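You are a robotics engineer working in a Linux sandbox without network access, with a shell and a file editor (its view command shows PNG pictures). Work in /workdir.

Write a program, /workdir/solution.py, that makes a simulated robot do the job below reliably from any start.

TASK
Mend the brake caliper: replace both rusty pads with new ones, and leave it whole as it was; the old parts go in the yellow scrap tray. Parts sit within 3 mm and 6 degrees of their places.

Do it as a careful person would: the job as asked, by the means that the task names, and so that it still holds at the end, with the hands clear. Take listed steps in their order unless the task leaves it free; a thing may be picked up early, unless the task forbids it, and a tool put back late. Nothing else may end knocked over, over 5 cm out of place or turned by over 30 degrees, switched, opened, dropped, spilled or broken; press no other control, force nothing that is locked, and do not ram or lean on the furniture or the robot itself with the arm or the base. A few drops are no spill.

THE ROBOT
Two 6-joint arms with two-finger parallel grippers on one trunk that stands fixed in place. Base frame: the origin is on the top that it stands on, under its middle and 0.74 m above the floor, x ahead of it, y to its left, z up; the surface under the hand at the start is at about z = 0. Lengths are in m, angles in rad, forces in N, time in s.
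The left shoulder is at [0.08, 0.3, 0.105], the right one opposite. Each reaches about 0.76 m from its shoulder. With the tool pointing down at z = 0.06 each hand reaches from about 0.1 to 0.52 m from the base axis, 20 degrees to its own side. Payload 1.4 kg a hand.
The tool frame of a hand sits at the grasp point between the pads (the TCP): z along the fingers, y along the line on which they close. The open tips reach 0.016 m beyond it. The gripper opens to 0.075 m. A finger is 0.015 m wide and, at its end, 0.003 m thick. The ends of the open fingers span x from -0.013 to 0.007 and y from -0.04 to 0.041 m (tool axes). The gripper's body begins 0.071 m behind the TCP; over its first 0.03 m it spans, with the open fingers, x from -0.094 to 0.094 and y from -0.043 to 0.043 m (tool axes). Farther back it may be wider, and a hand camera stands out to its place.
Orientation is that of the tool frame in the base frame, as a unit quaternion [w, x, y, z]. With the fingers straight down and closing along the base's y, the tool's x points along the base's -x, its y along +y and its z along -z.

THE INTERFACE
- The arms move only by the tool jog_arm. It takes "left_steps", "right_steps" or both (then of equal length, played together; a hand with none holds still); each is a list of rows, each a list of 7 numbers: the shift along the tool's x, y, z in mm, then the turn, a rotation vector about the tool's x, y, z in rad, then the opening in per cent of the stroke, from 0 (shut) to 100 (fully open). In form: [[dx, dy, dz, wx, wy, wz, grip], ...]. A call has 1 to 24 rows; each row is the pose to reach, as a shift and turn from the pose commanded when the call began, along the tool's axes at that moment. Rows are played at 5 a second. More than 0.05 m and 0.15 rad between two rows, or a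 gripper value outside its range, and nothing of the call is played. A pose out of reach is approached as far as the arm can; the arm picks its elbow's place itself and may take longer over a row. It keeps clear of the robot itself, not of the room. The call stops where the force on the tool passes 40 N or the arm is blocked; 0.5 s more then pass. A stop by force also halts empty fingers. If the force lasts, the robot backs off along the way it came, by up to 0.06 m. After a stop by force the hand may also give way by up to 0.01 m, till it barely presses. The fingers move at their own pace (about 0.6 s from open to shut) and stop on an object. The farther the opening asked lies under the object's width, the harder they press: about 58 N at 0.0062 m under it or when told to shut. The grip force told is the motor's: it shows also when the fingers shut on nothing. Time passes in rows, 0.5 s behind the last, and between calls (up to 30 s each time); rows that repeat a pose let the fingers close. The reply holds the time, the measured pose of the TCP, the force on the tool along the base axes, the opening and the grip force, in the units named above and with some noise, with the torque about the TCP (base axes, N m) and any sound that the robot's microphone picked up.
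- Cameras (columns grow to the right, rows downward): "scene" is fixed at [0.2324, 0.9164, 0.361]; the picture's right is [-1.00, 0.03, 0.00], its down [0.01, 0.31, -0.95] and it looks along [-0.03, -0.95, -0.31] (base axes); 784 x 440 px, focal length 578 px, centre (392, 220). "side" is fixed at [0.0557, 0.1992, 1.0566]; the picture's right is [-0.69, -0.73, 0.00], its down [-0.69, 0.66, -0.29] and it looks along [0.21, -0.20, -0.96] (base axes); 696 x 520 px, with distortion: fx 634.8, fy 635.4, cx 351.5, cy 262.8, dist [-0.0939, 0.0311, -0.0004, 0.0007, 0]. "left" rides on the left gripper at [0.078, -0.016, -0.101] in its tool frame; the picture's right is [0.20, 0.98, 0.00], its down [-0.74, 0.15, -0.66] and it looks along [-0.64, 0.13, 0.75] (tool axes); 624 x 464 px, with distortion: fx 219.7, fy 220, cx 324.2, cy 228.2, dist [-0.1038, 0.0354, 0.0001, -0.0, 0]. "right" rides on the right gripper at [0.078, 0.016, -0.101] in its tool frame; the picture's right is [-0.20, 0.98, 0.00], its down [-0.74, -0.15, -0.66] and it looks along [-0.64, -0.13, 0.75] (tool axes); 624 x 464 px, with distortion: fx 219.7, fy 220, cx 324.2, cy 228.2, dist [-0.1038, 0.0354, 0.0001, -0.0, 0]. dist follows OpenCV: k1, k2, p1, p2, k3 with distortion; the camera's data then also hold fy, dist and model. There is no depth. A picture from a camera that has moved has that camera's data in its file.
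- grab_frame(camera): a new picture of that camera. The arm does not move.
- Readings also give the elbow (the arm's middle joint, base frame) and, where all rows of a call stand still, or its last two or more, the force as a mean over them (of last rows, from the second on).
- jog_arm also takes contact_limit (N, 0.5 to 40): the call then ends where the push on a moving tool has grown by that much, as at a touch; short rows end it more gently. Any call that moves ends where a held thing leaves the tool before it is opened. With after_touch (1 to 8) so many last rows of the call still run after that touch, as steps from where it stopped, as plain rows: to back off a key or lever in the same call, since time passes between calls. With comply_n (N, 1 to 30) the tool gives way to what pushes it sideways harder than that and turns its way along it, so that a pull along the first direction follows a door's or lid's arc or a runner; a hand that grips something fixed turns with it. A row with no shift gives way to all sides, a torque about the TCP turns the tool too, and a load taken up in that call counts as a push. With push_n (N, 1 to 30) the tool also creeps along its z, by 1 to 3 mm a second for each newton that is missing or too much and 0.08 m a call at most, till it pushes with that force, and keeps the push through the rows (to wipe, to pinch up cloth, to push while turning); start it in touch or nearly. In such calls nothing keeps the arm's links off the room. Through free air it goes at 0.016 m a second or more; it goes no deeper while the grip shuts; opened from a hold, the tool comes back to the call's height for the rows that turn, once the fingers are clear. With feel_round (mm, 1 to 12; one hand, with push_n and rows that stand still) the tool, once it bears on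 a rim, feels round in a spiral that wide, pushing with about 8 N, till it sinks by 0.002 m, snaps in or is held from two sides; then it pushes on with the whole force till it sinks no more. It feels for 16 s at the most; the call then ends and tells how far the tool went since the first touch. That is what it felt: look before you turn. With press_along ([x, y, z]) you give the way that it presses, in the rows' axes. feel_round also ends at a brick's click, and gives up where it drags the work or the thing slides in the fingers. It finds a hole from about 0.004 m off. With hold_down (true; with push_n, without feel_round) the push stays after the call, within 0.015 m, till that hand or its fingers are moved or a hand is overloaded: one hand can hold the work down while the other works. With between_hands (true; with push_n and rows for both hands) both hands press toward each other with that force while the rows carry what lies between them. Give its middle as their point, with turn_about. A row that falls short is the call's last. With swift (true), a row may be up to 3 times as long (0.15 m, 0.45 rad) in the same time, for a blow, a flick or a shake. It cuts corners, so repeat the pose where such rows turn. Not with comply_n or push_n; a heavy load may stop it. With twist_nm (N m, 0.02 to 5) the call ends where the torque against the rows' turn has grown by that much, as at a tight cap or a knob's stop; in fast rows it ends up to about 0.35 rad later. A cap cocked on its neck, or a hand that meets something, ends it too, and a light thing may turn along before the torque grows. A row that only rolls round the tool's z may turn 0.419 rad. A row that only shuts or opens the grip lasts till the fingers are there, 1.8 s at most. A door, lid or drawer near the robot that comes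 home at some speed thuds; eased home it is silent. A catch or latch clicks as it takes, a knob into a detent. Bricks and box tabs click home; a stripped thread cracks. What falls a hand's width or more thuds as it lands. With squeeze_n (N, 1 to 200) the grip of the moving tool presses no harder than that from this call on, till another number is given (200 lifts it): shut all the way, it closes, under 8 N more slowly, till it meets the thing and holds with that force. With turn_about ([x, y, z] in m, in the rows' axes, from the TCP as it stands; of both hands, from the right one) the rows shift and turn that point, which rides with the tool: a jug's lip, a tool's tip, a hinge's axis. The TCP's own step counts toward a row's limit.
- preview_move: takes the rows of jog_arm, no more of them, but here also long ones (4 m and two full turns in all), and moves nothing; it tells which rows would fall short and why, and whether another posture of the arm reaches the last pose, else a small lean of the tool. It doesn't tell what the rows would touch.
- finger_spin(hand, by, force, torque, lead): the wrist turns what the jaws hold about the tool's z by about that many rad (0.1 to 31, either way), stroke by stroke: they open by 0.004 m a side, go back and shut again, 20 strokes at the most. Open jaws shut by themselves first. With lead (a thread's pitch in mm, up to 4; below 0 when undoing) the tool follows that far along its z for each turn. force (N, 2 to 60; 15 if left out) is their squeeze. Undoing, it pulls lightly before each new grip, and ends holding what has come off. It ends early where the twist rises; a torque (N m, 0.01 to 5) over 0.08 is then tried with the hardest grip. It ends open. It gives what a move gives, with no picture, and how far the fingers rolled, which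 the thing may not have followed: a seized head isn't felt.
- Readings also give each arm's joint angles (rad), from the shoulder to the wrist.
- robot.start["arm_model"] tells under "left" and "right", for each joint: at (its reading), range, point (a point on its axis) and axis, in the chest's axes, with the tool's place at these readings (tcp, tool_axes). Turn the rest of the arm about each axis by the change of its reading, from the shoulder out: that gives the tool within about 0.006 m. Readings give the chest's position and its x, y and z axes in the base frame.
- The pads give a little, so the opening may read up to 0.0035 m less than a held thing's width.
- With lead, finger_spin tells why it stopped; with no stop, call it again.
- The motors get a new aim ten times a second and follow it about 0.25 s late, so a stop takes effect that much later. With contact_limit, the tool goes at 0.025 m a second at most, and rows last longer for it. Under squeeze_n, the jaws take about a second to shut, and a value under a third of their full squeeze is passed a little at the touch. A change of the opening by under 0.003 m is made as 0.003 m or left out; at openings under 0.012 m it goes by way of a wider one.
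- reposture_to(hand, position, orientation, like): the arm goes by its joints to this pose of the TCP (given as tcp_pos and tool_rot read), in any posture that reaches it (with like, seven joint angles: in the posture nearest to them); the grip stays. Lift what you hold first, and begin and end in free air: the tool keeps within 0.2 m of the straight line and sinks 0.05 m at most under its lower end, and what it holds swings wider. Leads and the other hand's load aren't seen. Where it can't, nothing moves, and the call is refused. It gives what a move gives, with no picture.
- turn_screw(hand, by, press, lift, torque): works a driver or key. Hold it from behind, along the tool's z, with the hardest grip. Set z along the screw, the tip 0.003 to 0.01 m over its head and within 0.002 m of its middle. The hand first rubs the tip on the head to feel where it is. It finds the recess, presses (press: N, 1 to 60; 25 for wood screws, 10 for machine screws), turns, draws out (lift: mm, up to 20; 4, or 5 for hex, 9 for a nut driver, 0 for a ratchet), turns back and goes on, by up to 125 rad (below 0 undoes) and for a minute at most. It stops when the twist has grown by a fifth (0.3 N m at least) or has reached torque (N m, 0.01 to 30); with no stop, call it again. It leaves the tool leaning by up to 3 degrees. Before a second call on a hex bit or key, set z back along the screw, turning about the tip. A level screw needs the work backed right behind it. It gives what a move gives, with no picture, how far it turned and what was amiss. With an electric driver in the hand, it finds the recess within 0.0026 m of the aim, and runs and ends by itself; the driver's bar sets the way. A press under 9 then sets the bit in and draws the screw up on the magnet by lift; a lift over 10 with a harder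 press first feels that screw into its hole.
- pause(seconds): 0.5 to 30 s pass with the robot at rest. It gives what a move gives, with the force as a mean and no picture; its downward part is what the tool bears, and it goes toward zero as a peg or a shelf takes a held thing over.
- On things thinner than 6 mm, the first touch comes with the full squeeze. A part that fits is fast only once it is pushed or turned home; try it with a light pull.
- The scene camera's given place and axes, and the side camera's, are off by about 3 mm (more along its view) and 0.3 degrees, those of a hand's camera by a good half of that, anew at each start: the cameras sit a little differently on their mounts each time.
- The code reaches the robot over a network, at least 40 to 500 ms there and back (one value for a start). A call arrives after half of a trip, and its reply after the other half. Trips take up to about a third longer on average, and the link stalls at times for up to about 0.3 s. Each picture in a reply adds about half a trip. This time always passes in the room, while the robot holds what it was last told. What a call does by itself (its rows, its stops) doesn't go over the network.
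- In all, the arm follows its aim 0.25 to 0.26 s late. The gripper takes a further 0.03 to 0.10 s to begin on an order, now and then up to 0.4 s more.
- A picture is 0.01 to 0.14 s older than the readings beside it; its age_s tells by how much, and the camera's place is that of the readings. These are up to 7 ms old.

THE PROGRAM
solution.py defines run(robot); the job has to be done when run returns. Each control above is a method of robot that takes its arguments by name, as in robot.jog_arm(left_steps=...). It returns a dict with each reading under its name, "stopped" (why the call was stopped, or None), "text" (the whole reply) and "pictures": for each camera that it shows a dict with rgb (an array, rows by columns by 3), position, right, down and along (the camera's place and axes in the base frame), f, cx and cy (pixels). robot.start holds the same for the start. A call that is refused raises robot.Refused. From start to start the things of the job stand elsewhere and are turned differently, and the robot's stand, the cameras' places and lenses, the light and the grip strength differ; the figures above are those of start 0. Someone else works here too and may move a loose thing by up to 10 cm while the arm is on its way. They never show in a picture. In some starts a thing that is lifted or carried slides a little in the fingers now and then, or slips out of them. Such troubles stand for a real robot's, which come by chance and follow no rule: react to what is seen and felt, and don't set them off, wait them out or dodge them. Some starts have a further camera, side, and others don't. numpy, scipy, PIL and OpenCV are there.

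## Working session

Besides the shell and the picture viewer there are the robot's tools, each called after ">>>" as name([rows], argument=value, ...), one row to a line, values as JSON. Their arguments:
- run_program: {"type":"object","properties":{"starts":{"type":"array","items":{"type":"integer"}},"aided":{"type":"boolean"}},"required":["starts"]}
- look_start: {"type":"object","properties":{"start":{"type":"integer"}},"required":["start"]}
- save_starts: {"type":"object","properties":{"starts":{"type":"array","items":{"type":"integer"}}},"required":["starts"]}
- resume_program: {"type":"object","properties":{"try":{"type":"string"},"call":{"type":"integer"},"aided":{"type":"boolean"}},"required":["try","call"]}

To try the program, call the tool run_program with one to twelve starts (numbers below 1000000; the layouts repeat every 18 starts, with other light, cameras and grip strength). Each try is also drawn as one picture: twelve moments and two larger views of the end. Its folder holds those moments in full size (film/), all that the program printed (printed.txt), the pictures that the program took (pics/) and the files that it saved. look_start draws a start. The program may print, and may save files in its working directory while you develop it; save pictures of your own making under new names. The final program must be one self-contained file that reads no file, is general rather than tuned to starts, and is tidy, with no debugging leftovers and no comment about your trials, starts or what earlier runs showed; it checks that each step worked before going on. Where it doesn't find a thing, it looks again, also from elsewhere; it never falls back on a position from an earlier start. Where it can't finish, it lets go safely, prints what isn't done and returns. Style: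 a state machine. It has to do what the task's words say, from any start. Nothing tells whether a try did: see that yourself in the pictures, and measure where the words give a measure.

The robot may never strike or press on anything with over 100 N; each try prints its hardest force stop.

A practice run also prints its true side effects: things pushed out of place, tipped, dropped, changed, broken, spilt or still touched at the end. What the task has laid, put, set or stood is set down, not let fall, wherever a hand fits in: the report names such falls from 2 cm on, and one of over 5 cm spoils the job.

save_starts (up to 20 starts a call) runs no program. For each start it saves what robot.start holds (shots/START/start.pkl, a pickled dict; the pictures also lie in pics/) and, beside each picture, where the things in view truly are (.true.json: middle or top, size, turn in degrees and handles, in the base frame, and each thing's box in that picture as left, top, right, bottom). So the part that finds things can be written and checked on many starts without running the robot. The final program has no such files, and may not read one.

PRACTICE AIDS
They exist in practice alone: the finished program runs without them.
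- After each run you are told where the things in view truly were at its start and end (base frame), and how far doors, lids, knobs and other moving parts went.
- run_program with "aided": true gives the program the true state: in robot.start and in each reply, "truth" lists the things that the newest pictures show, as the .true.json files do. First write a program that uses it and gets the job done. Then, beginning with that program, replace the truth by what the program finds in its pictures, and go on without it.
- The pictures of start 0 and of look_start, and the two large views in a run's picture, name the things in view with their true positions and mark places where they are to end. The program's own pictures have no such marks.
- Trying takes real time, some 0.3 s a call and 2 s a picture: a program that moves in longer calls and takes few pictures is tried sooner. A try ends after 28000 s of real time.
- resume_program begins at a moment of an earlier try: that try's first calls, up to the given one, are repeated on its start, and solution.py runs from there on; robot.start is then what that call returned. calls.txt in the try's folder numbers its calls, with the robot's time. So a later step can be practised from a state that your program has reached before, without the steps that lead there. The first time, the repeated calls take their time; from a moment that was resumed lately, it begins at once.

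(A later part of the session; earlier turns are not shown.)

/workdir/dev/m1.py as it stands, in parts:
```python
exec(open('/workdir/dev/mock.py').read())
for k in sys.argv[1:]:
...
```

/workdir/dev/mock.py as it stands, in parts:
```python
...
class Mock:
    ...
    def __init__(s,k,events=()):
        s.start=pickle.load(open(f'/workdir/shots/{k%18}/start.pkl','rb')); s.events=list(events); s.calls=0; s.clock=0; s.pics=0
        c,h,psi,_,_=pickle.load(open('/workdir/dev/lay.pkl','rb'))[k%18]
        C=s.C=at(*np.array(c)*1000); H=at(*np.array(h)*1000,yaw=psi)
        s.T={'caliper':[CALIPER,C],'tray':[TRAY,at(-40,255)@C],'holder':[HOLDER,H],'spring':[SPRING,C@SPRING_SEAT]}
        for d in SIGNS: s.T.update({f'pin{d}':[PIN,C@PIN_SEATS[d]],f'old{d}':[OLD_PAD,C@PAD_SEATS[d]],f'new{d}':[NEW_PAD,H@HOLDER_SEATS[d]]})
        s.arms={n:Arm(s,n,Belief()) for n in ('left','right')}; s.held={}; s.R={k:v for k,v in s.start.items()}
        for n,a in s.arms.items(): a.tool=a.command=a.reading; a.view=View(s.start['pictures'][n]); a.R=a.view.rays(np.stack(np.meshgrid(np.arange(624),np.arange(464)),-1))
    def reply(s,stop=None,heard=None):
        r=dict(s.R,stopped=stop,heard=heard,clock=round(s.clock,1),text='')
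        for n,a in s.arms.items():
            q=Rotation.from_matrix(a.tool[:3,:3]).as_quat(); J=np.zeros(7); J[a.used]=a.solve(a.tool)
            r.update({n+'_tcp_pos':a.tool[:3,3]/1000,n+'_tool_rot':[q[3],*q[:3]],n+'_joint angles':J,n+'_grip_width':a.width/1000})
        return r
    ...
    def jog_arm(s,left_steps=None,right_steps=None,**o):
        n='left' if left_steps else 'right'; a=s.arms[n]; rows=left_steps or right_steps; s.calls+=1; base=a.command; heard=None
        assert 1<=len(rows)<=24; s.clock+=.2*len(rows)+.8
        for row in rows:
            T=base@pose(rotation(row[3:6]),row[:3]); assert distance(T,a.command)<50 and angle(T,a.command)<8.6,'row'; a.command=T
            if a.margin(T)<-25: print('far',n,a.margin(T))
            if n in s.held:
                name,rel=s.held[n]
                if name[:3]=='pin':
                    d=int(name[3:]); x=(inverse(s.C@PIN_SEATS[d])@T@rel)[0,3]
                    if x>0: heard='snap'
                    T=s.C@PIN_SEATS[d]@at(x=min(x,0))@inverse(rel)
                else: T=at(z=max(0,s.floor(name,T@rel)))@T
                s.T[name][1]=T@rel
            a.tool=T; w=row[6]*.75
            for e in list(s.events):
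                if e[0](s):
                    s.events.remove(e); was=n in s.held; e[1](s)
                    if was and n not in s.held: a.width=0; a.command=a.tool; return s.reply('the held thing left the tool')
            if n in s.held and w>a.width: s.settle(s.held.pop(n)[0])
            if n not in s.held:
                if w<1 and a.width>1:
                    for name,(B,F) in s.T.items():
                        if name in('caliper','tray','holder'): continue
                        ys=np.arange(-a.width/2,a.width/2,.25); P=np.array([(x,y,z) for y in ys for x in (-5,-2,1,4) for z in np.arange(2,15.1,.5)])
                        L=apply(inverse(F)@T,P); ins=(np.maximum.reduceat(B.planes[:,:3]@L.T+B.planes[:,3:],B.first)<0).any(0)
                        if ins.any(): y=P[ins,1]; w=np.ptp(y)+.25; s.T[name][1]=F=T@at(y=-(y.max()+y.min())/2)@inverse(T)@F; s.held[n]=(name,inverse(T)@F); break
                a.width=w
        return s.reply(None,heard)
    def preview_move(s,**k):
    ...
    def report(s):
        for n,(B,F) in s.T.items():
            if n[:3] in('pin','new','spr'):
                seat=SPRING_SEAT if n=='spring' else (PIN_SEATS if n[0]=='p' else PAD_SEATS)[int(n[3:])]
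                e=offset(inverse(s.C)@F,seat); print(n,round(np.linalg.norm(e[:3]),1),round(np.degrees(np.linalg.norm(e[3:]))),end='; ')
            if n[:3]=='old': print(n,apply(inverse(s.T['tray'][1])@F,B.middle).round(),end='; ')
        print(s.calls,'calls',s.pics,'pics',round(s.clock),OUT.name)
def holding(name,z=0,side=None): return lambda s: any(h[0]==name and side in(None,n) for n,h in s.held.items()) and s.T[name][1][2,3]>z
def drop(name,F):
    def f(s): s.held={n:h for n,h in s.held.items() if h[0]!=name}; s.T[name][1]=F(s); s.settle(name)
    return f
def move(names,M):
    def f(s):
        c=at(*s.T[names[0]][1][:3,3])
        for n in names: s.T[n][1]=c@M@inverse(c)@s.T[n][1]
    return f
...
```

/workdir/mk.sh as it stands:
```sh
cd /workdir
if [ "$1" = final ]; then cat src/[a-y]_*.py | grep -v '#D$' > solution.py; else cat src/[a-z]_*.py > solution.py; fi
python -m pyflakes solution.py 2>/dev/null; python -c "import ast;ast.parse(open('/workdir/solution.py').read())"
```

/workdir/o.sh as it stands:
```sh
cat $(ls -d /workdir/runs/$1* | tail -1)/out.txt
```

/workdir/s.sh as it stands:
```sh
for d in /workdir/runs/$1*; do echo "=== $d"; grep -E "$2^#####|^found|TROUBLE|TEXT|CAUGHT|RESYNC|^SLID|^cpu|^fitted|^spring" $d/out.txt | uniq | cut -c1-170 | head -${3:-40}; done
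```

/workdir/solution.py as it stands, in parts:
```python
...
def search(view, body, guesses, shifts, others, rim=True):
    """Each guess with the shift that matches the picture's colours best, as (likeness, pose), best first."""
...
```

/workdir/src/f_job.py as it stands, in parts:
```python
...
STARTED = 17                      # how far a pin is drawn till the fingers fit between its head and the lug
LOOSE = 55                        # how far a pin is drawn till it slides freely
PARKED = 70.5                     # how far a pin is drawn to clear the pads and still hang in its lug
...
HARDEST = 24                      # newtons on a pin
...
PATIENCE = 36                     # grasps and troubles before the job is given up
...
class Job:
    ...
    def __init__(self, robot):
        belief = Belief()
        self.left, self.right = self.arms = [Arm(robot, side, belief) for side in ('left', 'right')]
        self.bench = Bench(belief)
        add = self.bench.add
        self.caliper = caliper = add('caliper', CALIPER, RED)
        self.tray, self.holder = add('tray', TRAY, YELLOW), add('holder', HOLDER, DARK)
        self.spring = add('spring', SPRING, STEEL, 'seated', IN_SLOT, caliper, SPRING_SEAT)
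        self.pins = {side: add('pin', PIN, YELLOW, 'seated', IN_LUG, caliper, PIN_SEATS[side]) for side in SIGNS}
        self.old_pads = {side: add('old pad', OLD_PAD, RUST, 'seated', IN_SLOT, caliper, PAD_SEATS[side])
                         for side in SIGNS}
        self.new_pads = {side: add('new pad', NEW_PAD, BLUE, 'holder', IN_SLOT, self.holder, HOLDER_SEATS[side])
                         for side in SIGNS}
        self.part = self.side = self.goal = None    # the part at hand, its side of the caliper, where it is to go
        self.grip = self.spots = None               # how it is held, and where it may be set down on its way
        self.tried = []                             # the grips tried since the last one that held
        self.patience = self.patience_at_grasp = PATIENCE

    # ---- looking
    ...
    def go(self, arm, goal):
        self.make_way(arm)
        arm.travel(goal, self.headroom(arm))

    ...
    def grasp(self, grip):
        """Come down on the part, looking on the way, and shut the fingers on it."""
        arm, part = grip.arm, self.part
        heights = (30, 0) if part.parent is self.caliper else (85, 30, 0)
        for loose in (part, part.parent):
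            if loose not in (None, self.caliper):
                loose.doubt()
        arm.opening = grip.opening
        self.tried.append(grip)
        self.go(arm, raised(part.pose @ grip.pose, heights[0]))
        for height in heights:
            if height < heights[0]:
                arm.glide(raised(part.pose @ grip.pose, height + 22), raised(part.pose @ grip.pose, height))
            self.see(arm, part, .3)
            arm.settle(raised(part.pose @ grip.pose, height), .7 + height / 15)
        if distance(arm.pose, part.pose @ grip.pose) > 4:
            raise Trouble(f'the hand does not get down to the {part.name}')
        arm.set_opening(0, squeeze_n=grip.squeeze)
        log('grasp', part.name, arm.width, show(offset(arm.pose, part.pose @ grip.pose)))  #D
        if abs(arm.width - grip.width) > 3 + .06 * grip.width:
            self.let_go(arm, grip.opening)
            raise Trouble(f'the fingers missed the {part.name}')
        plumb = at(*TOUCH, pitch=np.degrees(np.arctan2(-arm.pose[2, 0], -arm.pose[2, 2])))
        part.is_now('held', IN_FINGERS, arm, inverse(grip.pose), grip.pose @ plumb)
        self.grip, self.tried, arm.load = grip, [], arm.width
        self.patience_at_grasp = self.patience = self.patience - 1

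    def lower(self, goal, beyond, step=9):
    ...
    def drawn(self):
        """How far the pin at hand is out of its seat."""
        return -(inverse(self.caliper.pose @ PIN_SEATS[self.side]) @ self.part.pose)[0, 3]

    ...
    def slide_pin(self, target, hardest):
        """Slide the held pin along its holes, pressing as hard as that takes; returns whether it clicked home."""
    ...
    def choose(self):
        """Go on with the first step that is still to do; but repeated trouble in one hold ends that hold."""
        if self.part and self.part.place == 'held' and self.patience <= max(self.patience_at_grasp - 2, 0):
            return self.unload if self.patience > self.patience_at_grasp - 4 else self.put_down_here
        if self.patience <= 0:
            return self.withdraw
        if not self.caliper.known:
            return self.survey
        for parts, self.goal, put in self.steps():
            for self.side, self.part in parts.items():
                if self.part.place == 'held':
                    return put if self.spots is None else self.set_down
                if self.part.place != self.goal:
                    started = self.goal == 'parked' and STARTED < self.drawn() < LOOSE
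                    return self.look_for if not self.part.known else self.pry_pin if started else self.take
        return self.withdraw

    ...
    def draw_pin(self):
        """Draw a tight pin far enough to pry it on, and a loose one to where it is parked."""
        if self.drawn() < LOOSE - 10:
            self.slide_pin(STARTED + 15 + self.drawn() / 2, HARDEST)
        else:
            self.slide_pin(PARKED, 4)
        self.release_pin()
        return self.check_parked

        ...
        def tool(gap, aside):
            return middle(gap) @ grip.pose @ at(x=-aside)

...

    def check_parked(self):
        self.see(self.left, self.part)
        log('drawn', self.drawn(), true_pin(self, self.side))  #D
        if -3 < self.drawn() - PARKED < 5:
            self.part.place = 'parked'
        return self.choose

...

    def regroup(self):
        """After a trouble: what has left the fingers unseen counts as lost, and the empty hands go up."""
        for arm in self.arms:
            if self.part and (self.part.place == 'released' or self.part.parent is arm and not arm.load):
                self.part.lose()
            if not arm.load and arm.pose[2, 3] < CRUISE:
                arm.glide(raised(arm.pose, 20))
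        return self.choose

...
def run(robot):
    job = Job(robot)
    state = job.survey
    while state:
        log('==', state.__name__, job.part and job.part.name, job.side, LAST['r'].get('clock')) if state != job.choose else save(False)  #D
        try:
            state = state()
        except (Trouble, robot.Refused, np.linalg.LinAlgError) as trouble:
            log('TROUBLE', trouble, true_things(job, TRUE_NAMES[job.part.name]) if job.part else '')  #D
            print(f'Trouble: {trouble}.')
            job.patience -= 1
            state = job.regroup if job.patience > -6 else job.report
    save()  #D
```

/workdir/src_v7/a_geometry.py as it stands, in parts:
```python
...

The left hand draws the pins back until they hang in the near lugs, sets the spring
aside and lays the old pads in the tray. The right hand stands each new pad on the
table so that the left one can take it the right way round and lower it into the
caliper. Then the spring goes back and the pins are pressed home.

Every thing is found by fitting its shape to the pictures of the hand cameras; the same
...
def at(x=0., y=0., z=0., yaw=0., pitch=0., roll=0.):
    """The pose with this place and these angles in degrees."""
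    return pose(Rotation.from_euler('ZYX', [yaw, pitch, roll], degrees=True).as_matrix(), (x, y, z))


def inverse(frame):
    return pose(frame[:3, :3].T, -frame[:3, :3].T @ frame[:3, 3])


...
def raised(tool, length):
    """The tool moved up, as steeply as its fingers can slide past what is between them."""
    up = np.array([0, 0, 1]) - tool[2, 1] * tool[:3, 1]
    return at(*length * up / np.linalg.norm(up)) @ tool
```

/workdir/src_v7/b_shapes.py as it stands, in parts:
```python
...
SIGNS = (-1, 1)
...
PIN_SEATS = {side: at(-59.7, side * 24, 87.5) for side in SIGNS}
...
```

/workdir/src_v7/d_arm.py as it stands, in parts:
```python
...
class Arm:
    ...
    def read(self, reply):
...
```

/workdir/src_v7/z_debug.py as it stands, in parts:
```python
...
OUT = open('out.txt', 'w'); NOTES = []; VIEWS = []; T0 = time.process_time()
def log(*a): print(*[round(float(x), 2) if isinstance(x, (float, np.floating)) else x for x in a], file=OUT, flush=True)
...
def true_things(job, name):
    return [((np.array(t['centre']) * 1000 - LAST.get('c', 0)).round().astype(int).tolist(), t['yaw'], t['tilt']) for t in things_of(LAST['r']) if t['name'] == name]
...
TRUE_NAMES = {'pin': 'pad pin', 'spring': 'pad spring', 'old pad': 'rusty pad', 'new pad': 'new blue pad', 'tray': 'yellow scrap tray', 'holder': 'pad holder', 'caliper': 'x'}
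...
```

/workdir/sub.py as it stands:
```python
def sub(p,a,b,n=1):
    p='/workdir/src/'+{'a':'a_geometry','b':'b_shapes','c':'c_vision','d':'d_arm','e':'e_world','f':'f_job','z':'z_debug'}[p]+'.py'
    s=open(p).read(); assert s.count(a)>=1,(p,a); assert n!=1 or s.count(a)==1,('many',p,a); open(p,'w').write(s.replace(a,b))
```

>>> run_program(starts=[165,171,160,164])

```text
start 165: the program ran to its end; ended at 576 s after 478 calls; force stops 0; side effects: none; picture: runs/037_start165/film.png
truly, at the start (base frame, m): new blue pad middle [0.33, -0.314, 0.043], turned -79.0 degrees; new blue pad middle [0.399, -0.3, 0.043], turned -79.0 degrees; pad spring middle [0.31, -0.05, 0.087], turned -90.0 degrees; pad pin middle [0.302, -0.026, 0.087], turned -90.0 degrees; pad pin middle [0.302, -0.074, 0.087], turned -90.0 degrees; rusty pad middle [0.296, -0.05, 0.063], turned -90.0 degrees; rusty pad middle [0.324, -0.05, 0.063], turned 90.0 degrees; scrap top [0.27, 0.205, 0.004], turned -90.0 degrees; pad holder middle [0.365, -0.307, 0.013], turned -79.0 degrees; yellow scrap tray middle [0.27, 0.205, 0.014], turned -90.0 degrees; brake pad box middle [0.62, 0.44, 0.038], turned -86.0 degrees; brake fluid bottle middle [0.63, -0.47, 0.088], turned -90.0 degrees; leaflet middle [0.528, 0.017, 0.133], turned -96.0 degrees; copper grease can middle [0.62, -0.57, 0.108], turned -105.0 degrees
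truly, at the end (base frame, m): new blue pad middle [0.296, -0.05, 0.063], turned -90.0 degrees; new blue pad middle [0.324, -0.05, 0.063], turned 90.0 degrees; pad spring middle [0.311, -0.05, 0.087], turned -90.0 degrees; pad pin middle [0.302, -0.026, 0.087], turned -90.0 degrees; pad pin middle [0.302, -0.074, 0.087], turned -90.0 degrees; rusty pad middle [0.287, 0.159, 0.012], turned -12.0 degrees; rusty pad middle [0.269, 0.259, 0.012], turned 178.0 degrees; scrap top [0.27, 0.205, 0.004], turned -90.0 degrees; pad holder middle [0.364, -0.307, 0.013], turned -79.0 degrees; yellow scrap tray middle [0.27, 0.205, 0.014], turned -90.0 degrees; copper grease can middle [0.62, -0.57, 0.108], turned -105.0 degrees; brake pad box middle [0.62, 0.44, 0.038], turned -86.0 degrees; brake fluid bottle middle [0.63, -0.47, 0.088], turned -90.0 degrees
Trouble: something slipped out of the left hand.
Both pads are replaced, and the caliper is whole again.

start 171: the program ran to its end; ended at 634 s after 485 calls; force stops 0; side effects: none; picture: runs/037_start171/film.png
truly, at the start (base frame, m): new blue pad middle [0.316, -0.225, 0.043], turned -60.0 degrees; new blue pad middle [0.377, -0.191, 0.043], turned -60.0 degrees; pad spring middle [0.26, 0.05, 0.087], turned -90.0 degrees; pad pin middle [0.252, 0.074, 0.087], turned -90.0 degrees; pad pin middle [0.252, 0.026, 0.087], turned -90.0 degrees; rusty pad middle [0.246, 0.05, 0.063], turned -90.0 degrees; rusty pad middle [0.274, 0.05, 0.063], turned 90.0 degrees; scrap top [0.22, 0.305, 0.004], turned -90.0 degrees; pad holder middle [0.346, -0.208, 0.013], turned -60.0 degrees; leaflet middle [0.484, 0.13, 0.133], turned -95.0 degrees; brake fluid bottle middle [0.58, -0.37, 0.088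], turned -90.0 degrees; yellow scrap tray middle [0.22, 0.305, 0.014], turned -90.0 degrees; copper grease can middle [0.57, -0.47, 0.108], turned -105.0 degrees; brake pad box middle [0.57, 0.54, 0.038], turned -86.0 degrees; engine oil bottle middle [0.57, -0.7, 0.112], turned -82.0 degrees
truly, at the end (base frame, m): new blue pad middle [0.246, 0.049, 0.063], turned -89.0 degrees; new blue pad middle [0.274, 0.05, 0.063], turned 90.0 degrees; pad spring middle [0.261, 0.05, 0.087], turned -90.0 degrees; pad pin middle [0.252, 0.074, 0.087], turned -90.0 degrees; pad pin middle [0.252, 0.026, 0.087], turned -90.0 degrees; rusty pad middle [0.237, 0.254, 0.012], turned -28.0 degrees; rusty pad middle [0.233, 0.347, 0.012], turned -153.0 degrees; scrap top [0.22, 0.305, 0.004], turned -90.0 degrees; yellow scrap tray middle [0.22, 0.305, 0.014], turned -90.0 degrees; pad holder middle [0.346, -0.208, 0.013], turned -60.0 degrees; copper grease can middle [0.57, -0.47, 0.108], turned -105.0 degrees; brake pad box middle [0.57, 0.54, 0.038], turned -86.0 degrees; brake fluid bottle middle [0.58, -0.37, 0.088], turned -90.0 degrees; engine oil bottle middle [0.57, -0.7, 0.112], turned -82.0 degrees
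Both pads are replaced, and the caliper is whole again.

start 160: the program ran to its end; ended at 570 s after 449 calls; force stops 0; side effects: none; picture: runs/037_start160/film.png
truly, at the start (base frame, m): new blue pad middle [0.351, -0.086, 0.043], turned -78.0 degrees; new blue pad middle [0.419, -0.071, 0.043], turned -78.0 degrees; pad spring middle [0.36, 0.15, 0.087], turned -90.0 degrees; pad pin middle [0.352, 0.174, 0.087], turned -90.0 degrees; pad pin middle [0.352, 0.126, 0.087], turned -90.0 degrees; rusty pad middle [0.346, 0.15, 0.063], turned -90.0 degrees; rusty pad middle [0.374, 0.15, 0.063], turned 90.0 degrees; scrap top [0.32, 0.405, 0.004], turned -90.0 degrees; yellow scrap tray middle [0.32, 0.405, 0.014], turned -90.0 degrees; leaflet middle [0.581, 0.305, 0.133], turned -83.0 degrees; pad holder middle [0.385, -0.078, 0.013], turned -78.0 degrees; copper grease can middle [0.67, -0.37, 0.108], turned -105.0 degrees; brake fluid bottle middle [0.68, -0.27, 0.088], turned -90.0 degrees; engine oil bottle middle [0.67, -0.6, 0.112], turned -82.0 degrees; brake pad box middle [0.67, 0.64, 0.038], turned -86.0 degrees
truly, at the end (base frame, m): new blue pad middle [0.345, 0.151, 0.063], turned -90.0 degrees; new blue pad middle [0.374, 0.151, 0.063], turned 90.0 degrees; pad spring middle [0.36, 0.151, 0.087], turned -90.0 degrees; pad pin middle [0.352, 0.174, 0.087], turned -90.0 degrees; pad pin middle [0.352, 0.126, 0.087], turned -90.0 degrees; rusty pad middle [0.321, 0.36, 0.012], turned 17.0 degrees; rusty pad middle [0.32, 0.451, 0.012], turned 174.0 degrees; scrap top [0.32, 0.405, 0.004], turned -90.0 degrees; yellow scrap tray middle [0.32, 0.405, 0.014], turned -90.0 degrees; idler gear middle [0.295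, -0.865, 0.031], turned -86.0 degrees; leaflet middle [0.581, 0.305, 0.133], turned -83.0 degrees
Both pads are replaced, and the caliper is whole again.

start 164: the program ran to its end; ended at 711 s after 481 calls; force stops 0; side effects: none; picture: runs/037_start164/film.png
truly, at the start (base frame, m): new blue pad middle [0.358, -0.265, 0.043], turned -84.0 degrees; new blue pad middle [0.428, -0.258, 0.043], turned -84.0 degrees; pad spring middle [0.36, -0.05, 0.087], turned -90.0 degrees; pad pin middle [0.352, -0.026, 0.087], turned -90.0 degrees; pad pin middle [0.352, -0.074, 0.087], turned -90.0 degrees; rusty pad middle [0.346, -0.05, 0.063], turned -90.0 degrees; rusty pad middle [0.374, -0.05, 0.063], turned 90.0 degrees; scrap top [0.32, 0.205, 0.004], turned -90.0 degrees; pad holder middle [0.393, -0.261, 0.013], turned -84.0 degrees; yellow scrap tray middle [0.32, 0.205, 0.014], turned -90.0 degrees; leaflet middle [0.595, 0.104, 0.133], turned -86.0 degrees; brake pad box middle [0.67, 0.44, 0.038], turned -86.0 degrees; brake fluid bottle middle [0.68, -0.47, 0.088], turned -90.0 degrees; copper grease can middle [0.67, -0.57, 0.108], turned -105.0 degrees
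truly, at the end (base frame, m): new blue pad middle [0.346, -0.049, 0.063], turned -90.0 degrees; new blue pad middle [0.374, -0.05, 0.063], turned 90.0 degrees; pad spring middle [0.361, -0.049, 0.087], turned -90.0 degrees; pad pin middle [0.352, -0.026, 0.087], turned -90.0 degrees; pad pin middle [0.352, -0.074, 0.087], turned -90.0 degrees; rusty pad middle [0.319, 0.158, 0.012], turned 3.0 degrees; rusty pad middle [0.316, 0.253, 0.012], turned 162.0 degrees; scrap top [0.32, 0.205, 0.004], turned -90.0 degrees; pad holder middle [0.393, -0.261, 0.013], turned -84.0 degrees; yellow scrap tray middle [0.32, 0.205, 0.014], turned -90.0 degrees; copper grease can middle [0.67, -0.57, 0.108], turned -105.0 degrees
Both pads are replaced, and the caliper is whole again.
```

```bash
cd /workdir; cp -r src src_v8; sh s.sh 037 "^drawn|^released|pry 70|" 40; sh o.sh 037_start165 | grep -B12 -A28 TROUBLE | cut -c1-160
```

```text
=== /workdir/runs/037_start160
drawn 27.26 []
  pry 70 w62.6 [-2.0 -0.9 -0.3 -1.2 0.4 -0.3] [-0.5, 0.5, 1.5] 0.1  []
drawn 71.17 []
drawn 25.45 []
  pry 70 w63.0 [-2.4 -1.6 -1.0 -1.0 0.7 0.0] [-1.0, -0.5, 0.0] 0.0  []
drawn 71.98 []
fitted [-0.1 0.0 -0.0 0.0 -0.4 0.1] []
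SLID [ 3 -3  0] 1.12
fitted [-0.0 0.1 -0.0 -0.1 0.0 0.3] []
spring [0.1 1.0 -0.2 0.3 0.0 -0.1] []
released 1.27 []
released 1.42 []
cpu 54.63 clock 570.0
=== /workdir/runs/037_start164
drawn 23.27 []
  pry 70 w62.6 [-0.6 -1.7 0.7 -0.9 0.2 -0.7] [1.9, -2.3, 1.2] 0.0  []
drawn 69.06 []
drawn 26.11 []
  pry 70 w62.2 [-0.7 -1.3 0.6 -0.9 0.2 -0.4] [1.2, -2.4, 2.5] 0.1  []
drawn 72.77 []
fitted [0.2 0.2 -0.0 -0.0 0.4 0.1] []
fitted [-0.1 -0.1 0.0 0.0 0.1 -0.0] []
spring [1.3 0.7 -0.4 0.3 -0.3 -0.1] []
released 1.36 []
released -2.34 []
cpu 73.74 clock 710.6
=== /workdir/runs/037_start165
drawn 26.78 []
  pry 70 w62.3 [-1.9 -2.1 1.2 -0.7 0.9 -0.2] [0.1, -2.1, 3.2] 0.2  []
drawn 69.92 []
drawn 26.53 []
  pry 70 w62.4 [-1.9 -1.4 1.0 -1.0 1.1 -0.1] [-0.1, -1.6, 2.8] 0.1  []
drawn 70.05 []
TROUBLE something slipped out of the left hand []
found old pad seated [334.7 -51.1 30.0 0.1 -0.1 -179.7] []
fitted [0.1 0.1 -0.0 -0.0 0.1 0.2] []
fitted [0.1 -0.0 0.0 -0.0 -0.1 0.2] []
spring [1.0 -0.3 -0.2 0.2 -0.2 -0.1] []
released 1.63 []
released -0.51 []
cpu 69.42 clock 575.5
=== /workdir/runs/037_start171
drawn 28.69 []
  pry 70 w62.1 [-1.2 -1.2 -1.4 -0.8 0.6 -0.4] [-0.1, -1.7, 3.1] 0.1  []
drawn 71.61 []
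drawn 29.33 []
  pry 70 w62.4 [-1.4 -1.1 0.4 -0.7 0.6 -0.2] [-0.9, -2.6, 2.3] 0.1  []
drawn 69.73 []
TEXT left hand out of reach, approached as far as the arm can: row 8 (row 8: joint 4 at its end (1 is at the shoulder); short by 0.005 m and 0.0 rad)
fitted [-0.0 -0.2 0.0 0.1 -0.0 0.6] []
CAUGHT 4 0
fitted [-0.1 -0.1 0.0 -0.0 -0.2 -0.1] []
spring [0.5 0.3 -0.1 -0.1 -0.3 0.1] []
released 0.94 []
released 0.33 []
cpu 53.91 clock 634.2
  lower 0 [-0.3 -0.2 -0.5 0.2 -0.0 0.0] [0.0, 0.0, -1.0]
  lower -2 [-0.7 -1.0 -0.8 -0.3 -0.1 -0.1] [-0.4, 0.0, 1.5]
  lower -4 [-0.1 -1.5 -1.0 -0.8 -0.0 -0.2] [-2.0, -0.3, 0.5]
  #31 n56 tray q0.90 n184 l0.95 [-1.2 0.0 -1.7 0.3 0.0 0.2] 
laid []
  #31 n57 old pad q0.81 n221 l0.75 [-1.3 0.8 0.7 -0.4 0.2 2.9] 
== take old pad 1 215.6
  #32 n58 caliper q0.74 n479 l0.77 [0.2 0.5 -0.6 0.1 0.0 -0.1] 
  #32 n59 old pad q0.37 n129 l0.83 [0.1 -0.1 0.0 -0.0 0.3 0.1] 
  #33 n60 caliper q0.70 n427 l0.78 [-0.5 -0.3 -0.0 -0.0 0.0 -0.0] 
  #33 n61 old pad q0.48 n107 l0.94 [0.0 0.0 -0.0 -0.0 -0.1 0.0] 
grasp old pad 4.8 [0.1 0.2 -0.9 -0.1 0.3 0.0]
TROUBLE something slipped out of the left hand []
== regroup old pad 1 227.3
== look_for old pad 1 227.3
  #34 n62 caliper q0.66 n834 l0.76 [0.8 1.2 1.1 0.2 -0.2 0.2] BAD
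  #34 n63 caliper q0.66 n836 l0.76 [0.8 1.2 1.1 0.1 -0.2 0.2] 
  #34 n64 holder q0.91 n193 l0.69 [0.0 0.2 -0.1 -0.0 0.1 0.1] 
discover old pad [(0.67, array([358.,  14.,   0.]), -15), (0.66, array([339.,  20.,   0.]), 60), (0.62, array([355.,  34.,   0.]), -15)]
   guess seated False q0.62 n128 l0.77 [327. -51.  63.] [-0.  0.  1.]
   guess table False q0.10 n5 l0.00 [366.  11.  33.] [-0. -0.  1.]
   guess table False q0.27 n14 l0.00 [338.  24.  33.] [ 0.01 -0.    1.  ]
   guess table False q0.02 n1 l0.01 [363.  33.  33.] [ 0. -0.  1.]
   guess table False q0.10 n4 l0.00 [319.  29.  33.] [0.01 0.   1.  ]
   guess table False q0.00 n1 l0.13 [331. -30.  33.] [ 0. -0.  1.]
   guess fallen True q0.29 n81 l0.56 [309. -63. 110.] [-0.85  0.52  0.04]
   guess fallen True q0.41 n88 l0.59 [313. -58.  95.] [-0.44  0.85  0.3 ]
   guess fallen True q0.64 n131 l0.76 [327. -51.  63.] [-0.01  0.    1.  ]
   guess fallen True q0.26 n70 l0.60 [318. -56.  89.] [-0.36 -0.02  0.93]
   guess fallen True q0.38 n101 l0.60 [312. -61. 102.] [-0.65  0.75 -0.12]
   guess fallen True q0.22 n54 l0.57 [306. -66. 109.] [-0.86 -0.11  0.5 ]
   guess fallen True q0.47 n148 l0.74 [311. -60. 102.] [-0.7   0.66  0.26]
   guess fallen True q0.26 n59 l0.58 [319. -56.  92.] [-0.37  0.81  0.45]
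   guess fallen True q0.21 n58 l0.65 [309. -67. 102.] [-0.69 -0.32  0.65]
   guess fallen True q0.31 n88 l0.44 [310. -64. 103.] [-0.48  0.43  0.77]
   guess fallen True q0.25 n69 l0.50 [312. -83. 113.] [-0.79 -0.61 -0.03]
   guess fallen True q0.17 n44 l0.47 [336. -69.  99.] [-0.97 -0.23 -0.1 ]
   guess fallen True q0.35 n68 l0.70 [311. -58. 104.] [-0.71  0.54  0.44]
   guess fallen True q0.23 n66 l0.61 [308. -61. 103.] [-0.76 -0.46  0.46]
   guess fallen True q0.25 n64 l0.53 [316. -53. 110.] [-0.6   0.77  0.23]
   guess fallen True q0.16 n48 l0.52 [311. -51.  99.] [-0.8   0.39 -0.46]
```

View /workdir/runs/037_start165/film.png

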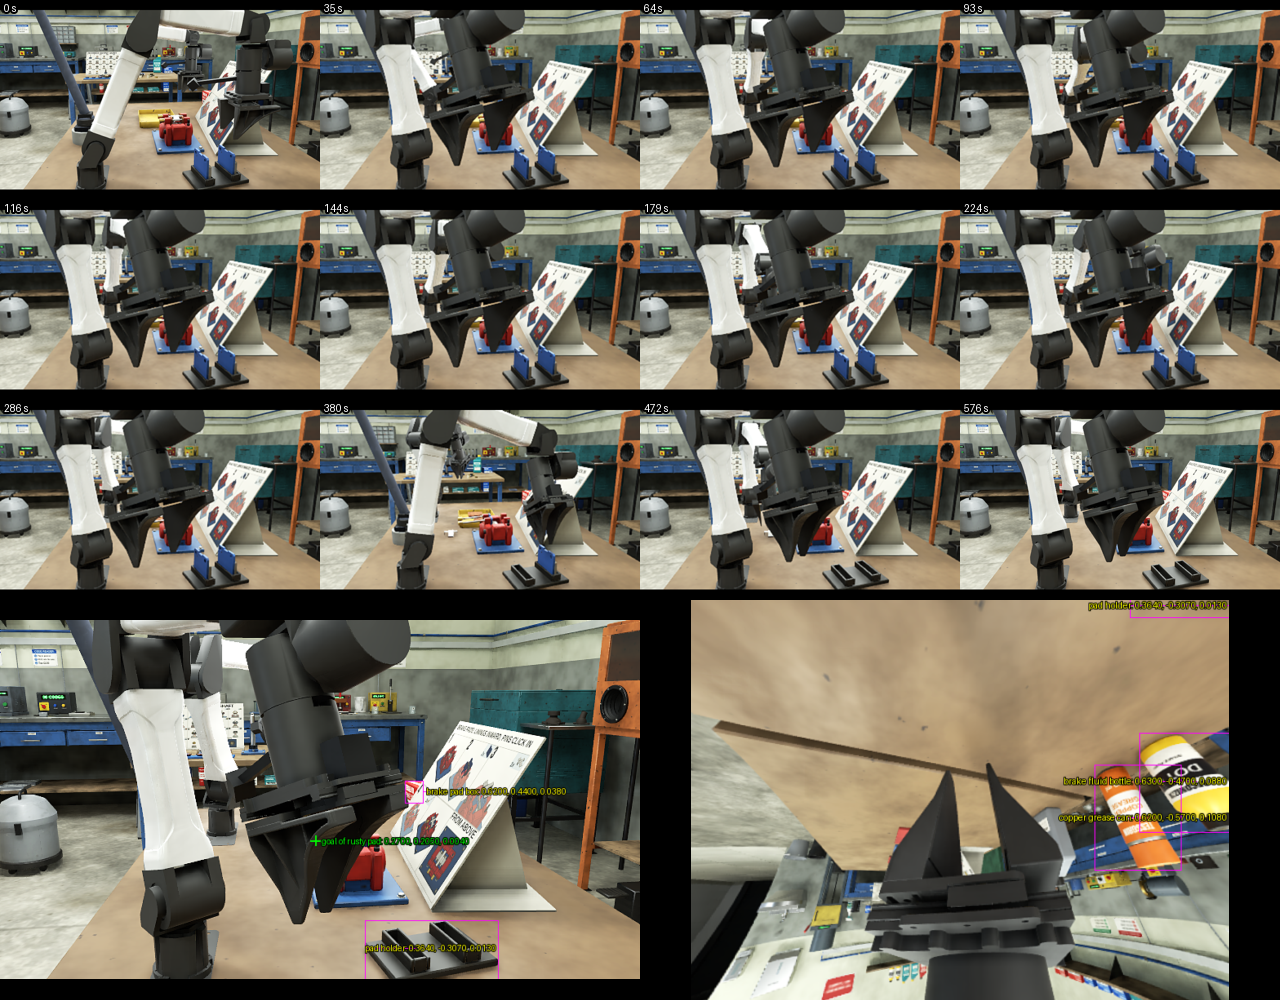

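```bash
cd /workdir && python - <<'E'
exec(open('/workdir/sub.py').read())
sub('f','''        self.patience = self.patience_at_grasp = PATIENCE
''','''        self.patience, self.setbacks = PATIENCE, 0  # what is left of it, and the troubles since the last grasp
''')
sub('f','''        self.patience_at_grasp = self.patience = self.patience - 1
''','''        self.patience, self.setbacks = self.patience - 1, 0
''')
sub('f','''        if self.part and self.part.place == 'held' and self.patience <= max(self.patience_at_grasp - 2, 0):
            return self.unload if self.patience > self.patience_at_grasp - 4 else self.put_down_here
''','''        if self.part and self.part.place == 'held' and (self.setbacks >= 2 or self.patience <= 0):
            return self.unload if self.setbacks < 4 else self.put_down_here
''')
sub('f','''        if self.drawn() < LOOSE - 10:
            self.slide_pin(STARTED + 15 + self.drawn() / 2, HARDEST)
        else:
            self.slide_pin(PARKED, 4)
''','''        if self.drawn() < LOOSE - 5:
            self.slide_pin(min(STARTED + 15 + self.drawn() / 2, LOOSE - 15), HARDEST)
        else:
            self.slide_pin(PARKED, 4)
''')
sub('f','''        except (Trouble, robot.Refused, np.linalg.LinAlgError) as trouble:
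            log('TROUBLE', trouble, true_things(job, TRUE_NAMES[job.part.name]) if job.part else '')  #D
            print(f'Trouble: {trouble}.')
            job.patience -= 1
            state = job.regroup if job.patience > -6 else job.report
''','''        except (Trouble, robot.Refused, ValueError) as trouble:
            log('TROUBLE', trouble, true_things(job, TRUE_NAMES[job.part.name]) if job.part else '')  #D
            state = job.after(trouble)
''')
sub('f','''    def regroup(self):
''','''    def after(self, trouble):
        """The state that follows a trouble. Past the end of the patience, a few tries are left for letting go."""
        print(f'Trouble: {trouble}.')
        self.patience, self.setbacks = self.patience - 1, self.setbacks + 1
        return self.regroup if self.patience > -10 else self.report

    def regroup(self):
''')
sub('f','''    def check_parked(self):
''','''    def check_parked(self):
        """The pin is parked once it is seen to clear the pads and to hang safely in its lug."""
''')
sub('a','''The left hand draws the pins back until they hang in the near lugs, sets the spring
aside and lays the old pads in the tray. The right hand stands each new pad on the
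table so that the left one can take it the right way round and lower it into the
caliper. Then the spring goes back and the pins are pressed home.
''','''The left hand draws and pries the pins back until they hang in the near lugs, sets the
spring aside and lays the old pads in the tray. The right hand stands each new pad on
the table so that the left one can take it the right way round and lower it into the
caliper. Then the spring goes back and the pins are pressed home.
''')
s=open('/workdir/dev/mock.py').read()
s=s.replace("""                a.width=w
        return s.reply(None,heard)""","""                for d in SIGNS:
                    S=s.C@PIN_SEATS[d]; p=(inverse(S)@T)[:3,3]; x=-(inverse(S)@s.T[f'pin{d}'][1])[0,3]
                    if abs(p[1])<14 and abs(p[2])<8 and 17.7-x<p[0]<17.7 and abs((inverse(S)@T)[0,1])>.9 and w+8>x: s.T[f'pin{d}'][1]=S@at(x=-w-8)
                a.width=w
        return s.reply(None,heard)""")
open('/workdir/dev/mock.py','w').write(s)
E
sh mk.sh; grep -v '#D$' src/[a-y]_*.py -h | awk 'length>120'; cat dev/m1.py; ls dev; sed -n 70,100p dev/mock.py | cut -c1-260
```

```text
exec(open('/workdir/dev/mock.py').read())
for k in sys.argv[1:]:
    OUT=open(f'/tmp/mock_L{k}.txt','w'); m=Mock(int(k)); run(m); print(k,end=': '); m.report(); sys.stdout.flush()
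ba1.py
balls.py
base.py
c1.py
c2.py
col.py
e1.py
e2.py
e3.py
e4.py
exp.py
fp.pkl
g1.py
g2.py
joint.py
lay.pkl
lib.py
m1.py
mock.py
models.py
p003.pkl
par.pkl
par2.pkl
pins_only.py
plan.py
pops.py
reach.py
refit.py
s1.py
sl.py
t1.py
t2.py
t3.py
t4.py
t5.py
t6.py
t7.py
t8.py
t9.py
u1.py
vis.py
w1.py
w2.py
w3.py
w4.py
w5.py
w6.py
y_test.py
        R=a.R.reshape(464,624,3)[:340].reshape(-1,3)
        d,m,f=cast(sc,R); shade=np.ones(len(f))
        for i,(B,F) in enumerate(sc):
            k=(f>=0)&(f//OWN_FACES==i); N=B.planes[f[k]%OWN_FACES,:3]@(cam@F)[:3,:3].T; shade[k]=.78+.25*N@[-.4,.3,.85]
        im=np.full((464,624,3),50,np.float32); im[:340]=(RGB[m]*shade[:,None]).reshape(340,624,3)
        im=np.clip(cv2.GaussianBlur(im,(0,0),.7)+np.random.randn(464,624,3)*1.5,0,255).astype(np.uint8)
        if os.environ.get('PICS'): cv2.imwrite(f'/tmp/m_{s.pics-1}.png',im[...,::-1])
        return dict(pictures={camera:dict(s.start['pictures'][camera],rgb=im)})
    def report(s):
        for n,(B,F) in s.T.items():
            if n[:3] in('pin','new','spr'):
                seat=SPRING_SEAT if n=='spring' else (PIN_SEATS if n[0]=='p' else PAD_SEATS)[int(n[3:])]
                e=offset(inverse(s.C)@F,seat); print(n,round(np.linalg.norm(e[:3]),1),round(np.degrees(np.linalg.norm(e[3:]))),end='; ')
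            if n[:3]=='old': print(n,apply(inverse(s.T['tray'][1])@F,B.middle).round(),end='; ')
        print(s.calls,'calls',s.pics,'pics',round(s.clock),OUT.name)
def holding(name,z=0,side=None): return lambda s: any(h[0]==name and side in(None,n) for n,h in s.held.items()) and s.T[name][1][2,3]>z
def drop(name,F):
    def f(s): s.held={n:h for n,h in s.held.items() if h[0]!=name}; s.T[name][1]=F(s); s.settle(name)
    return f
def move(names,M):
    def f(s):
        c=at(*s.T[names[0]][1][:3,3])
        for n in names: s.T[n][1]=c@M@inverse(c)@s.T[n][1]
    return f
def save(end=True): pass
```

```bash
cd /workdir && cat > dev/m2.py <<'E'
exec(open('/workdir/dev/mock.py').read())
k=sys.argv[1]; OUT=open(f'/tmp/mock_E{k}.txt','w')
def gone(name):
    def f(s): s.T[name][1]=at(2000,2000,0)
    return f
if k=='a': m=Mock(4); m.events=[(holding('old-1',90),gone('tray'))]
if k=='b': m=Mock(12); m.events=[(holding('old-1',90),move(['tray'],at(-60,70,yaw=20))),(holding('old1',90),move(['holder','new-1','new1'],at(-50,-80,yaw=-25))),(holding('spring',110),drop('spring',lambda s:at(170,-30,20,yaw=40)))]
run(m); print(k,end=': '); m.report(); print('held at end',m.held.keys())
E
(timeout 560 python dev/m2.py a > /tmp/ma.txt 2>&1 & timeout 560 python dev/m2.py b > /tmp/mb.txt 2>&1; wait); cat /tmp/ma.txt /tmp/mb.txt; grep -E '^==|TROUBLE' /tmp/mock_Ea.txt | cut -c1-80 | tail -n 40
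```

```text
Trouble: the pin is not where it was.
Trouble: the pin is not where it was.
Trouble: the pin is not where it was.
Trouble: the pin is not where it was.
Trouble: the pin is not where it was.
Trouble: the pin is not where it was.
Trouble: the pin is not where it was.
Trouble: the pin is not where it was.
Trouble: the pin is not where it was.
Trouble: the pin is not where it was.
Trouble: the pin is not where it was.
Trouble: the pin is not where it was.
Trouble: the pin is not where it was.
Trouble: the pin is not where it was.
Trouble: the pin is not where it was.
Trouble: the pin is not where it was.
Trouble: the pin is not where it was.
Trouble: the pin is not where it was.
Not done, as these are not in their places: old pad, old pad, new pad, new pad, pin.
a: spring 0.0 0; pin-1 32.0 0; old-1 [  26. -255.   63.]; new-1 191.6 2; pin1 0.0 0; old1 [  54. -255.   63.]; new1 198.8 178; 370 calls 82 pics 475 /tmp/mock_Ea.txt
held at end dict_keys([])
Trouble: the pin is not where it was.
Trouble: the pin is not where it was.
Trouble: the pin is not where it was.
Trouble: the pin is not where it was.
Trouble: the pin is not where it was.
Trouble: the pin is not where it was.
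Trouble: the pin is not where it was.
Trouble: the pin is not where it was.
Trouble: the pin is not where it was.
Trouble: the pin is not where it was.
Trouble: the pin is not where it was.
Trouble: the pin is not where it was.
Trouble: the pin is not where it was.
Trouble: the pin is not where it was.
Trouble: the pin is not where it was.
Trouble: the pin is not where it was.
Trouble: the pin is not where it was.
Trouble: the pin is not where it was.
Not done, as these are not in their places: old pad, old pad, new pad, new pad, pin.
b: spring 0.0 0; pin-1 32.0 0; old-1 [  26. -255.   63.]; new-1 200.0 0; pin1 0.0 0; old1 [  54. -255.   63.]; new1 201.8 180; 367 calls 81 pics 474 /tmp/mock_Eb.txt
held at end dict_keys([])
== check_parked pin -1 306.6
TROUBLE the pin is not where it was []
== regroup pin -1 306.6
== look_for pin -1 307.8
== pry_pin pin -1 310.0
== check_parked pin -1 329.6
TROUBLE the pin is not where it was []
== regroup pin -1 329.6
== look_for pin -1 330.8
== pry_pin pin -1 333.0
== check_parked pin -1 352.6
TROUBLE the pin is not where it was []
== regroup pin -1 352.6
== look_for pin -1 353.8
== pry_pin pin -1 356.0
== check_parked pin -1 375.6
TROUBLE the pin is not where it was []
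== regroup pin -1 375.6
== look_for pin -1 376.8
== pry_pin pin -1 379.0
== check_parked pin -1 398.6
TROUBLE the pin is not where it was []
== regroup pin -1 398.6
== look_for pin -1 399.8
== pry_pin pin -1 402.0
== check_parked pin -1 421.6
TROUBLE the pin is not where it was []
== regroup pin -1 421.6
== look_for pin -1 422.8
== pry_pin pin -1 425.0
== check_parked pin -1 444.6
TROUBLE the pin is not where it was []
== regroup pin -1 444.6
== look_for pin -1 445.8
== pry_pin pin -1 448.0
== check_parked pin -1 467.6
TROUBLE the pin is not where it was []
== regroup pin -1 467.6
== withdraw pin -1 468.8
== report pin -1 475.0
```

```bash
cd /workdir && sed -i 's/abs(p\[2\])<8 and/abs(p[2])<14 and/' dev/mock.py && python - <<'E'
exec(open('/workdir/sub.py').read())
sub('f','''        arm.opening = grip.opening
        self.go(arm, raised(tool(self.drawn(), 2.5), 30))
''','''        arm.opening = grip.opening
        self.tried.append(grip)
        self.go(arm, raised(tool(self.drawn(), 2.5), 30))
''')
E
(timeout 560 python dev/m2.py a > /tmp/ma.txt 2>&1 & timeout 560 python dev/m2.py b > /tmp/mb.txt 2>&1; wait); cat /tmp/ma.txt /tmp/mb.txt; grep -E '^==|TROUBLE' /tmp/mock_Ea.txt | cut -c1-80 | tail -n 30
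```

```text
Trouble: the tray is not where it was.
Trouble: the tray is not to be found.
Trouble: the tray is not to be found.
Trouble: the tray is not to be found.
Trouble: the tray is not to be found.
Trouble: the tray is not to be found.
Trouble: the tray is not to be found.
Trouble: the tray is not to be found.
Not done, as these are not in their places: old pad, old pad, new pad, new pad, spring, pin, pin.
a: spring 211.5 15; pin-1 70.5 0; old-1 [-1815. -2185.    33.]; new-1 191.6 2; pin1 70.5 0; old1 [-1726. -1900.    63.]; new1 198.8 178; 253 calls 154 pics 504 /tmp/mock_Ea.txt
held at end dict_keys([])
Trouble: something slipped out of the left hand.
Trouble: the tray is not where it was.
Trouble: the holder is not where it was.
Both pads are replaced, and the caliper is whole again.
b: spring 0.2 0; pin-1 0.4 0; old-1 [ 18. -52.  12.]; new-1 0.1 0; pin1 0.4 0; old1 [17. 52. 12.]; new1 0.3 0; 296 calls 86 pics 468 /tmp/mock_Eb.txt
held at end dict_keys([])
== set_down old pad -1 187.2
== take old pad -1 203.2
== lay_in_tray old pad -1 211.2
TROUBLE the tray is not to be found []
== regroup old pad -1 249.4
== lay_in_tray old pad -1 249.4
TROUBLE the tray is not to be found []
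== regroup old pad -1 285.6
== unload old pad -1 285.6
== set_down old pad -1 285.6
== take old pad -1 301.4
== lay_in_tray old pad -1 309.0
TROUBLE the tray is not to be found []
== regroup old pad -1 347.2
== lay_in_tray old pad -1 347.2
TROUBLE the tray is not to be found []
== regroup old pad -1 383.4
== unload old pad -1 383.4
== set_down old pad -1 383.4
== take old pad -1 399.2
== lay_in_tray old pad -1 406.8
TROUBLE the tray is not to be found []
== regroup old pad -1 445.0
== lay_in_tray old pad -1 445.0
TROUBLE the tray is not to be found []
== regroup old pad -1 481.2
== unload old pad -1 481.2
== set_down old pad -1 481.2
== withdraw old pad -1 497.0
== report old pad -1 504.0
```

```bash
cd /workdir && cp -r src src_v9 && sh mk.sh final && wc -l solution.py && awk 'length>120' solution.py; grep -nE '#D|log\(|open\(|pickle|truth|show\(|note\(|LAST|\.reply' solution.py; python - <<'E'
import ast,re,builtins
src=open('/workdir/solution.py').read(); t=ast.parse(src)
names=[n.name for n in ast.walk(t) if isinstance(n,(ast.FunctionDef,ast.ClassDef))]+[x.id for n in t.body if isinstance(n,ast.Assign) for g in n.targets for x in ast.walk(g) if isinstance(x,ast.Name)]
print('used once:',[n for n in set(names) if len(re.findall(r'\b'+n+r'\b',src))<2])
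import importlib.util,dis,types
sp=importlib.util.spec_from_file_location('s','/workdir/solution.py'); m=importlib.util.module_from_spec(sp); sp.loader.exec_module(m)
def walk(c):
    for i in dis.get_instructions(c):
        if i.opname=='LOAD_GLOBAL' and not hasattr(m,i.argval) and not hasattr(builtins,i.argval): print('undefined',i.argval,c.co_name)
    for k in c.co_consts:
        if isinstance(k,types.CodeType): walk(k)
walk(compile(src,'s','exec'))
attrs=set(re.findall(r'(?:self|job)\.(\w+)\b',src)); print('unknown attrs:',[a for a in attrs if not re.search(r'def '+a+r'\b|self\.'+a+r'\b[^\n(]*=',src)])
E
sed -n '/def draw_pin/,/def set_down/p' solution.py
```

```text
1738 solution.py
299:        self.features = np.dstack([(r - g) / (r + g), (g - b) / (g + b), np.log(soft.max(2))]) - np.float32([*tint, 0])
1355:        score = (12 * np.log(best.clip(.1, 2.5 * FAIR)) + 4 * (best > FAIR + 1) + .1 * room.clip(max=40)
used once: []
unknown attrs: []
    def draw_pin(self):
        """Draw a tight pin far enough to pry it on, and a loose one to where it is parked."""
        if self.drawn() < LOOSE - 5:
            self.slide_pin(min(STARTED + 15 + self.drawn() / 2, LOOSE - 15), HARDEST)
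        else:
            self.slide_pin(PARKED, 4)
        self.release_pin()
        return self.check_parked

    def pry_pin(self):
        """Spread the fingers between lug and head; pulled by the soft arm, the pin would leap out as it comes loose."""
        def middle(gap):
            return self.caliper.pose @ PIN_SEATS[self.side] @ at(x=-gap / 2)

        def tool(gap, aside):
            return middle(gap) @ grip.pose @ at(x=-aside)

        arm = self.left
        grip = self.first_to_reach([pry_grip(arm, tilt) for tilt in (10, 20, 30)], [middle(0), middle(PARKED)])
        arm.opening = grip.opening
        self.tried.append(grip)
        self.go(arm, raised(tool(self.drawn(), 2.5), 30))
        for height in (30, 0):
            arm.glide(raised(tool(self.drawn(), 2.5), height))
            self.see(arm, self.part, .3)
            arm.settle(raised(tool(self.drawn(), 2.5), height), .7 + height / 15)
        self.patience -= 1
        for gap in np.linspace(self.drawn(), PARKED, 10):
            arm.opening = gap - BACKS
            arm.glide(tool(gap, -1.5))
            self.part.is_now('ajar', IN_LUG, self.caliper, *pin_in_lug(self.side, arm.width + BACKS))
        arm.glide(tool(PARKED, 2))
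        self.let_go(arm, arm.width - 15)
        return self.check_parked

    def check_parked(self):
        """The pin is parked once it is seen to clear the pads and to hang safely in its lug."""
        self.see(self.left, self.part)
        if -3 < self.drawn() - PARKED < 5:
            self.part.place = 'parked'
        return self.choose

    def press_pin(self):
        """Press the pin home; where it jams on the way, draw it back and line it up anew."""
        for _ in range(3):
            self.grip.arm.settle(self.pin_tool(self.drawn()))
            clicked = self.slide_pin(-15, HARDEST)
            if clicked or self.drawn() < 3:
                break
            self.slide_pin(min(self.drawn() + 12, PARKED), HARDEST)
            self.see_held(self.caliper)
        self.release_pin()
        self.see(self.left, self.part)
        if abs(self.drawn()) > (5 if clicked else 3.5):
            raise Trouble('the pin is not home')
        self.part.place = 'seated'
        return self.choose

    def set_down(self):
```

```bash
cd /workdir && sh mk.sh final && wc solution.py && grep -n "#D" solution.py | head; python -c "import ast;ast.parse(open('solution.py').read());print('ok')"
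```

```text
 1738 11203 91225 solution.py
ok
```

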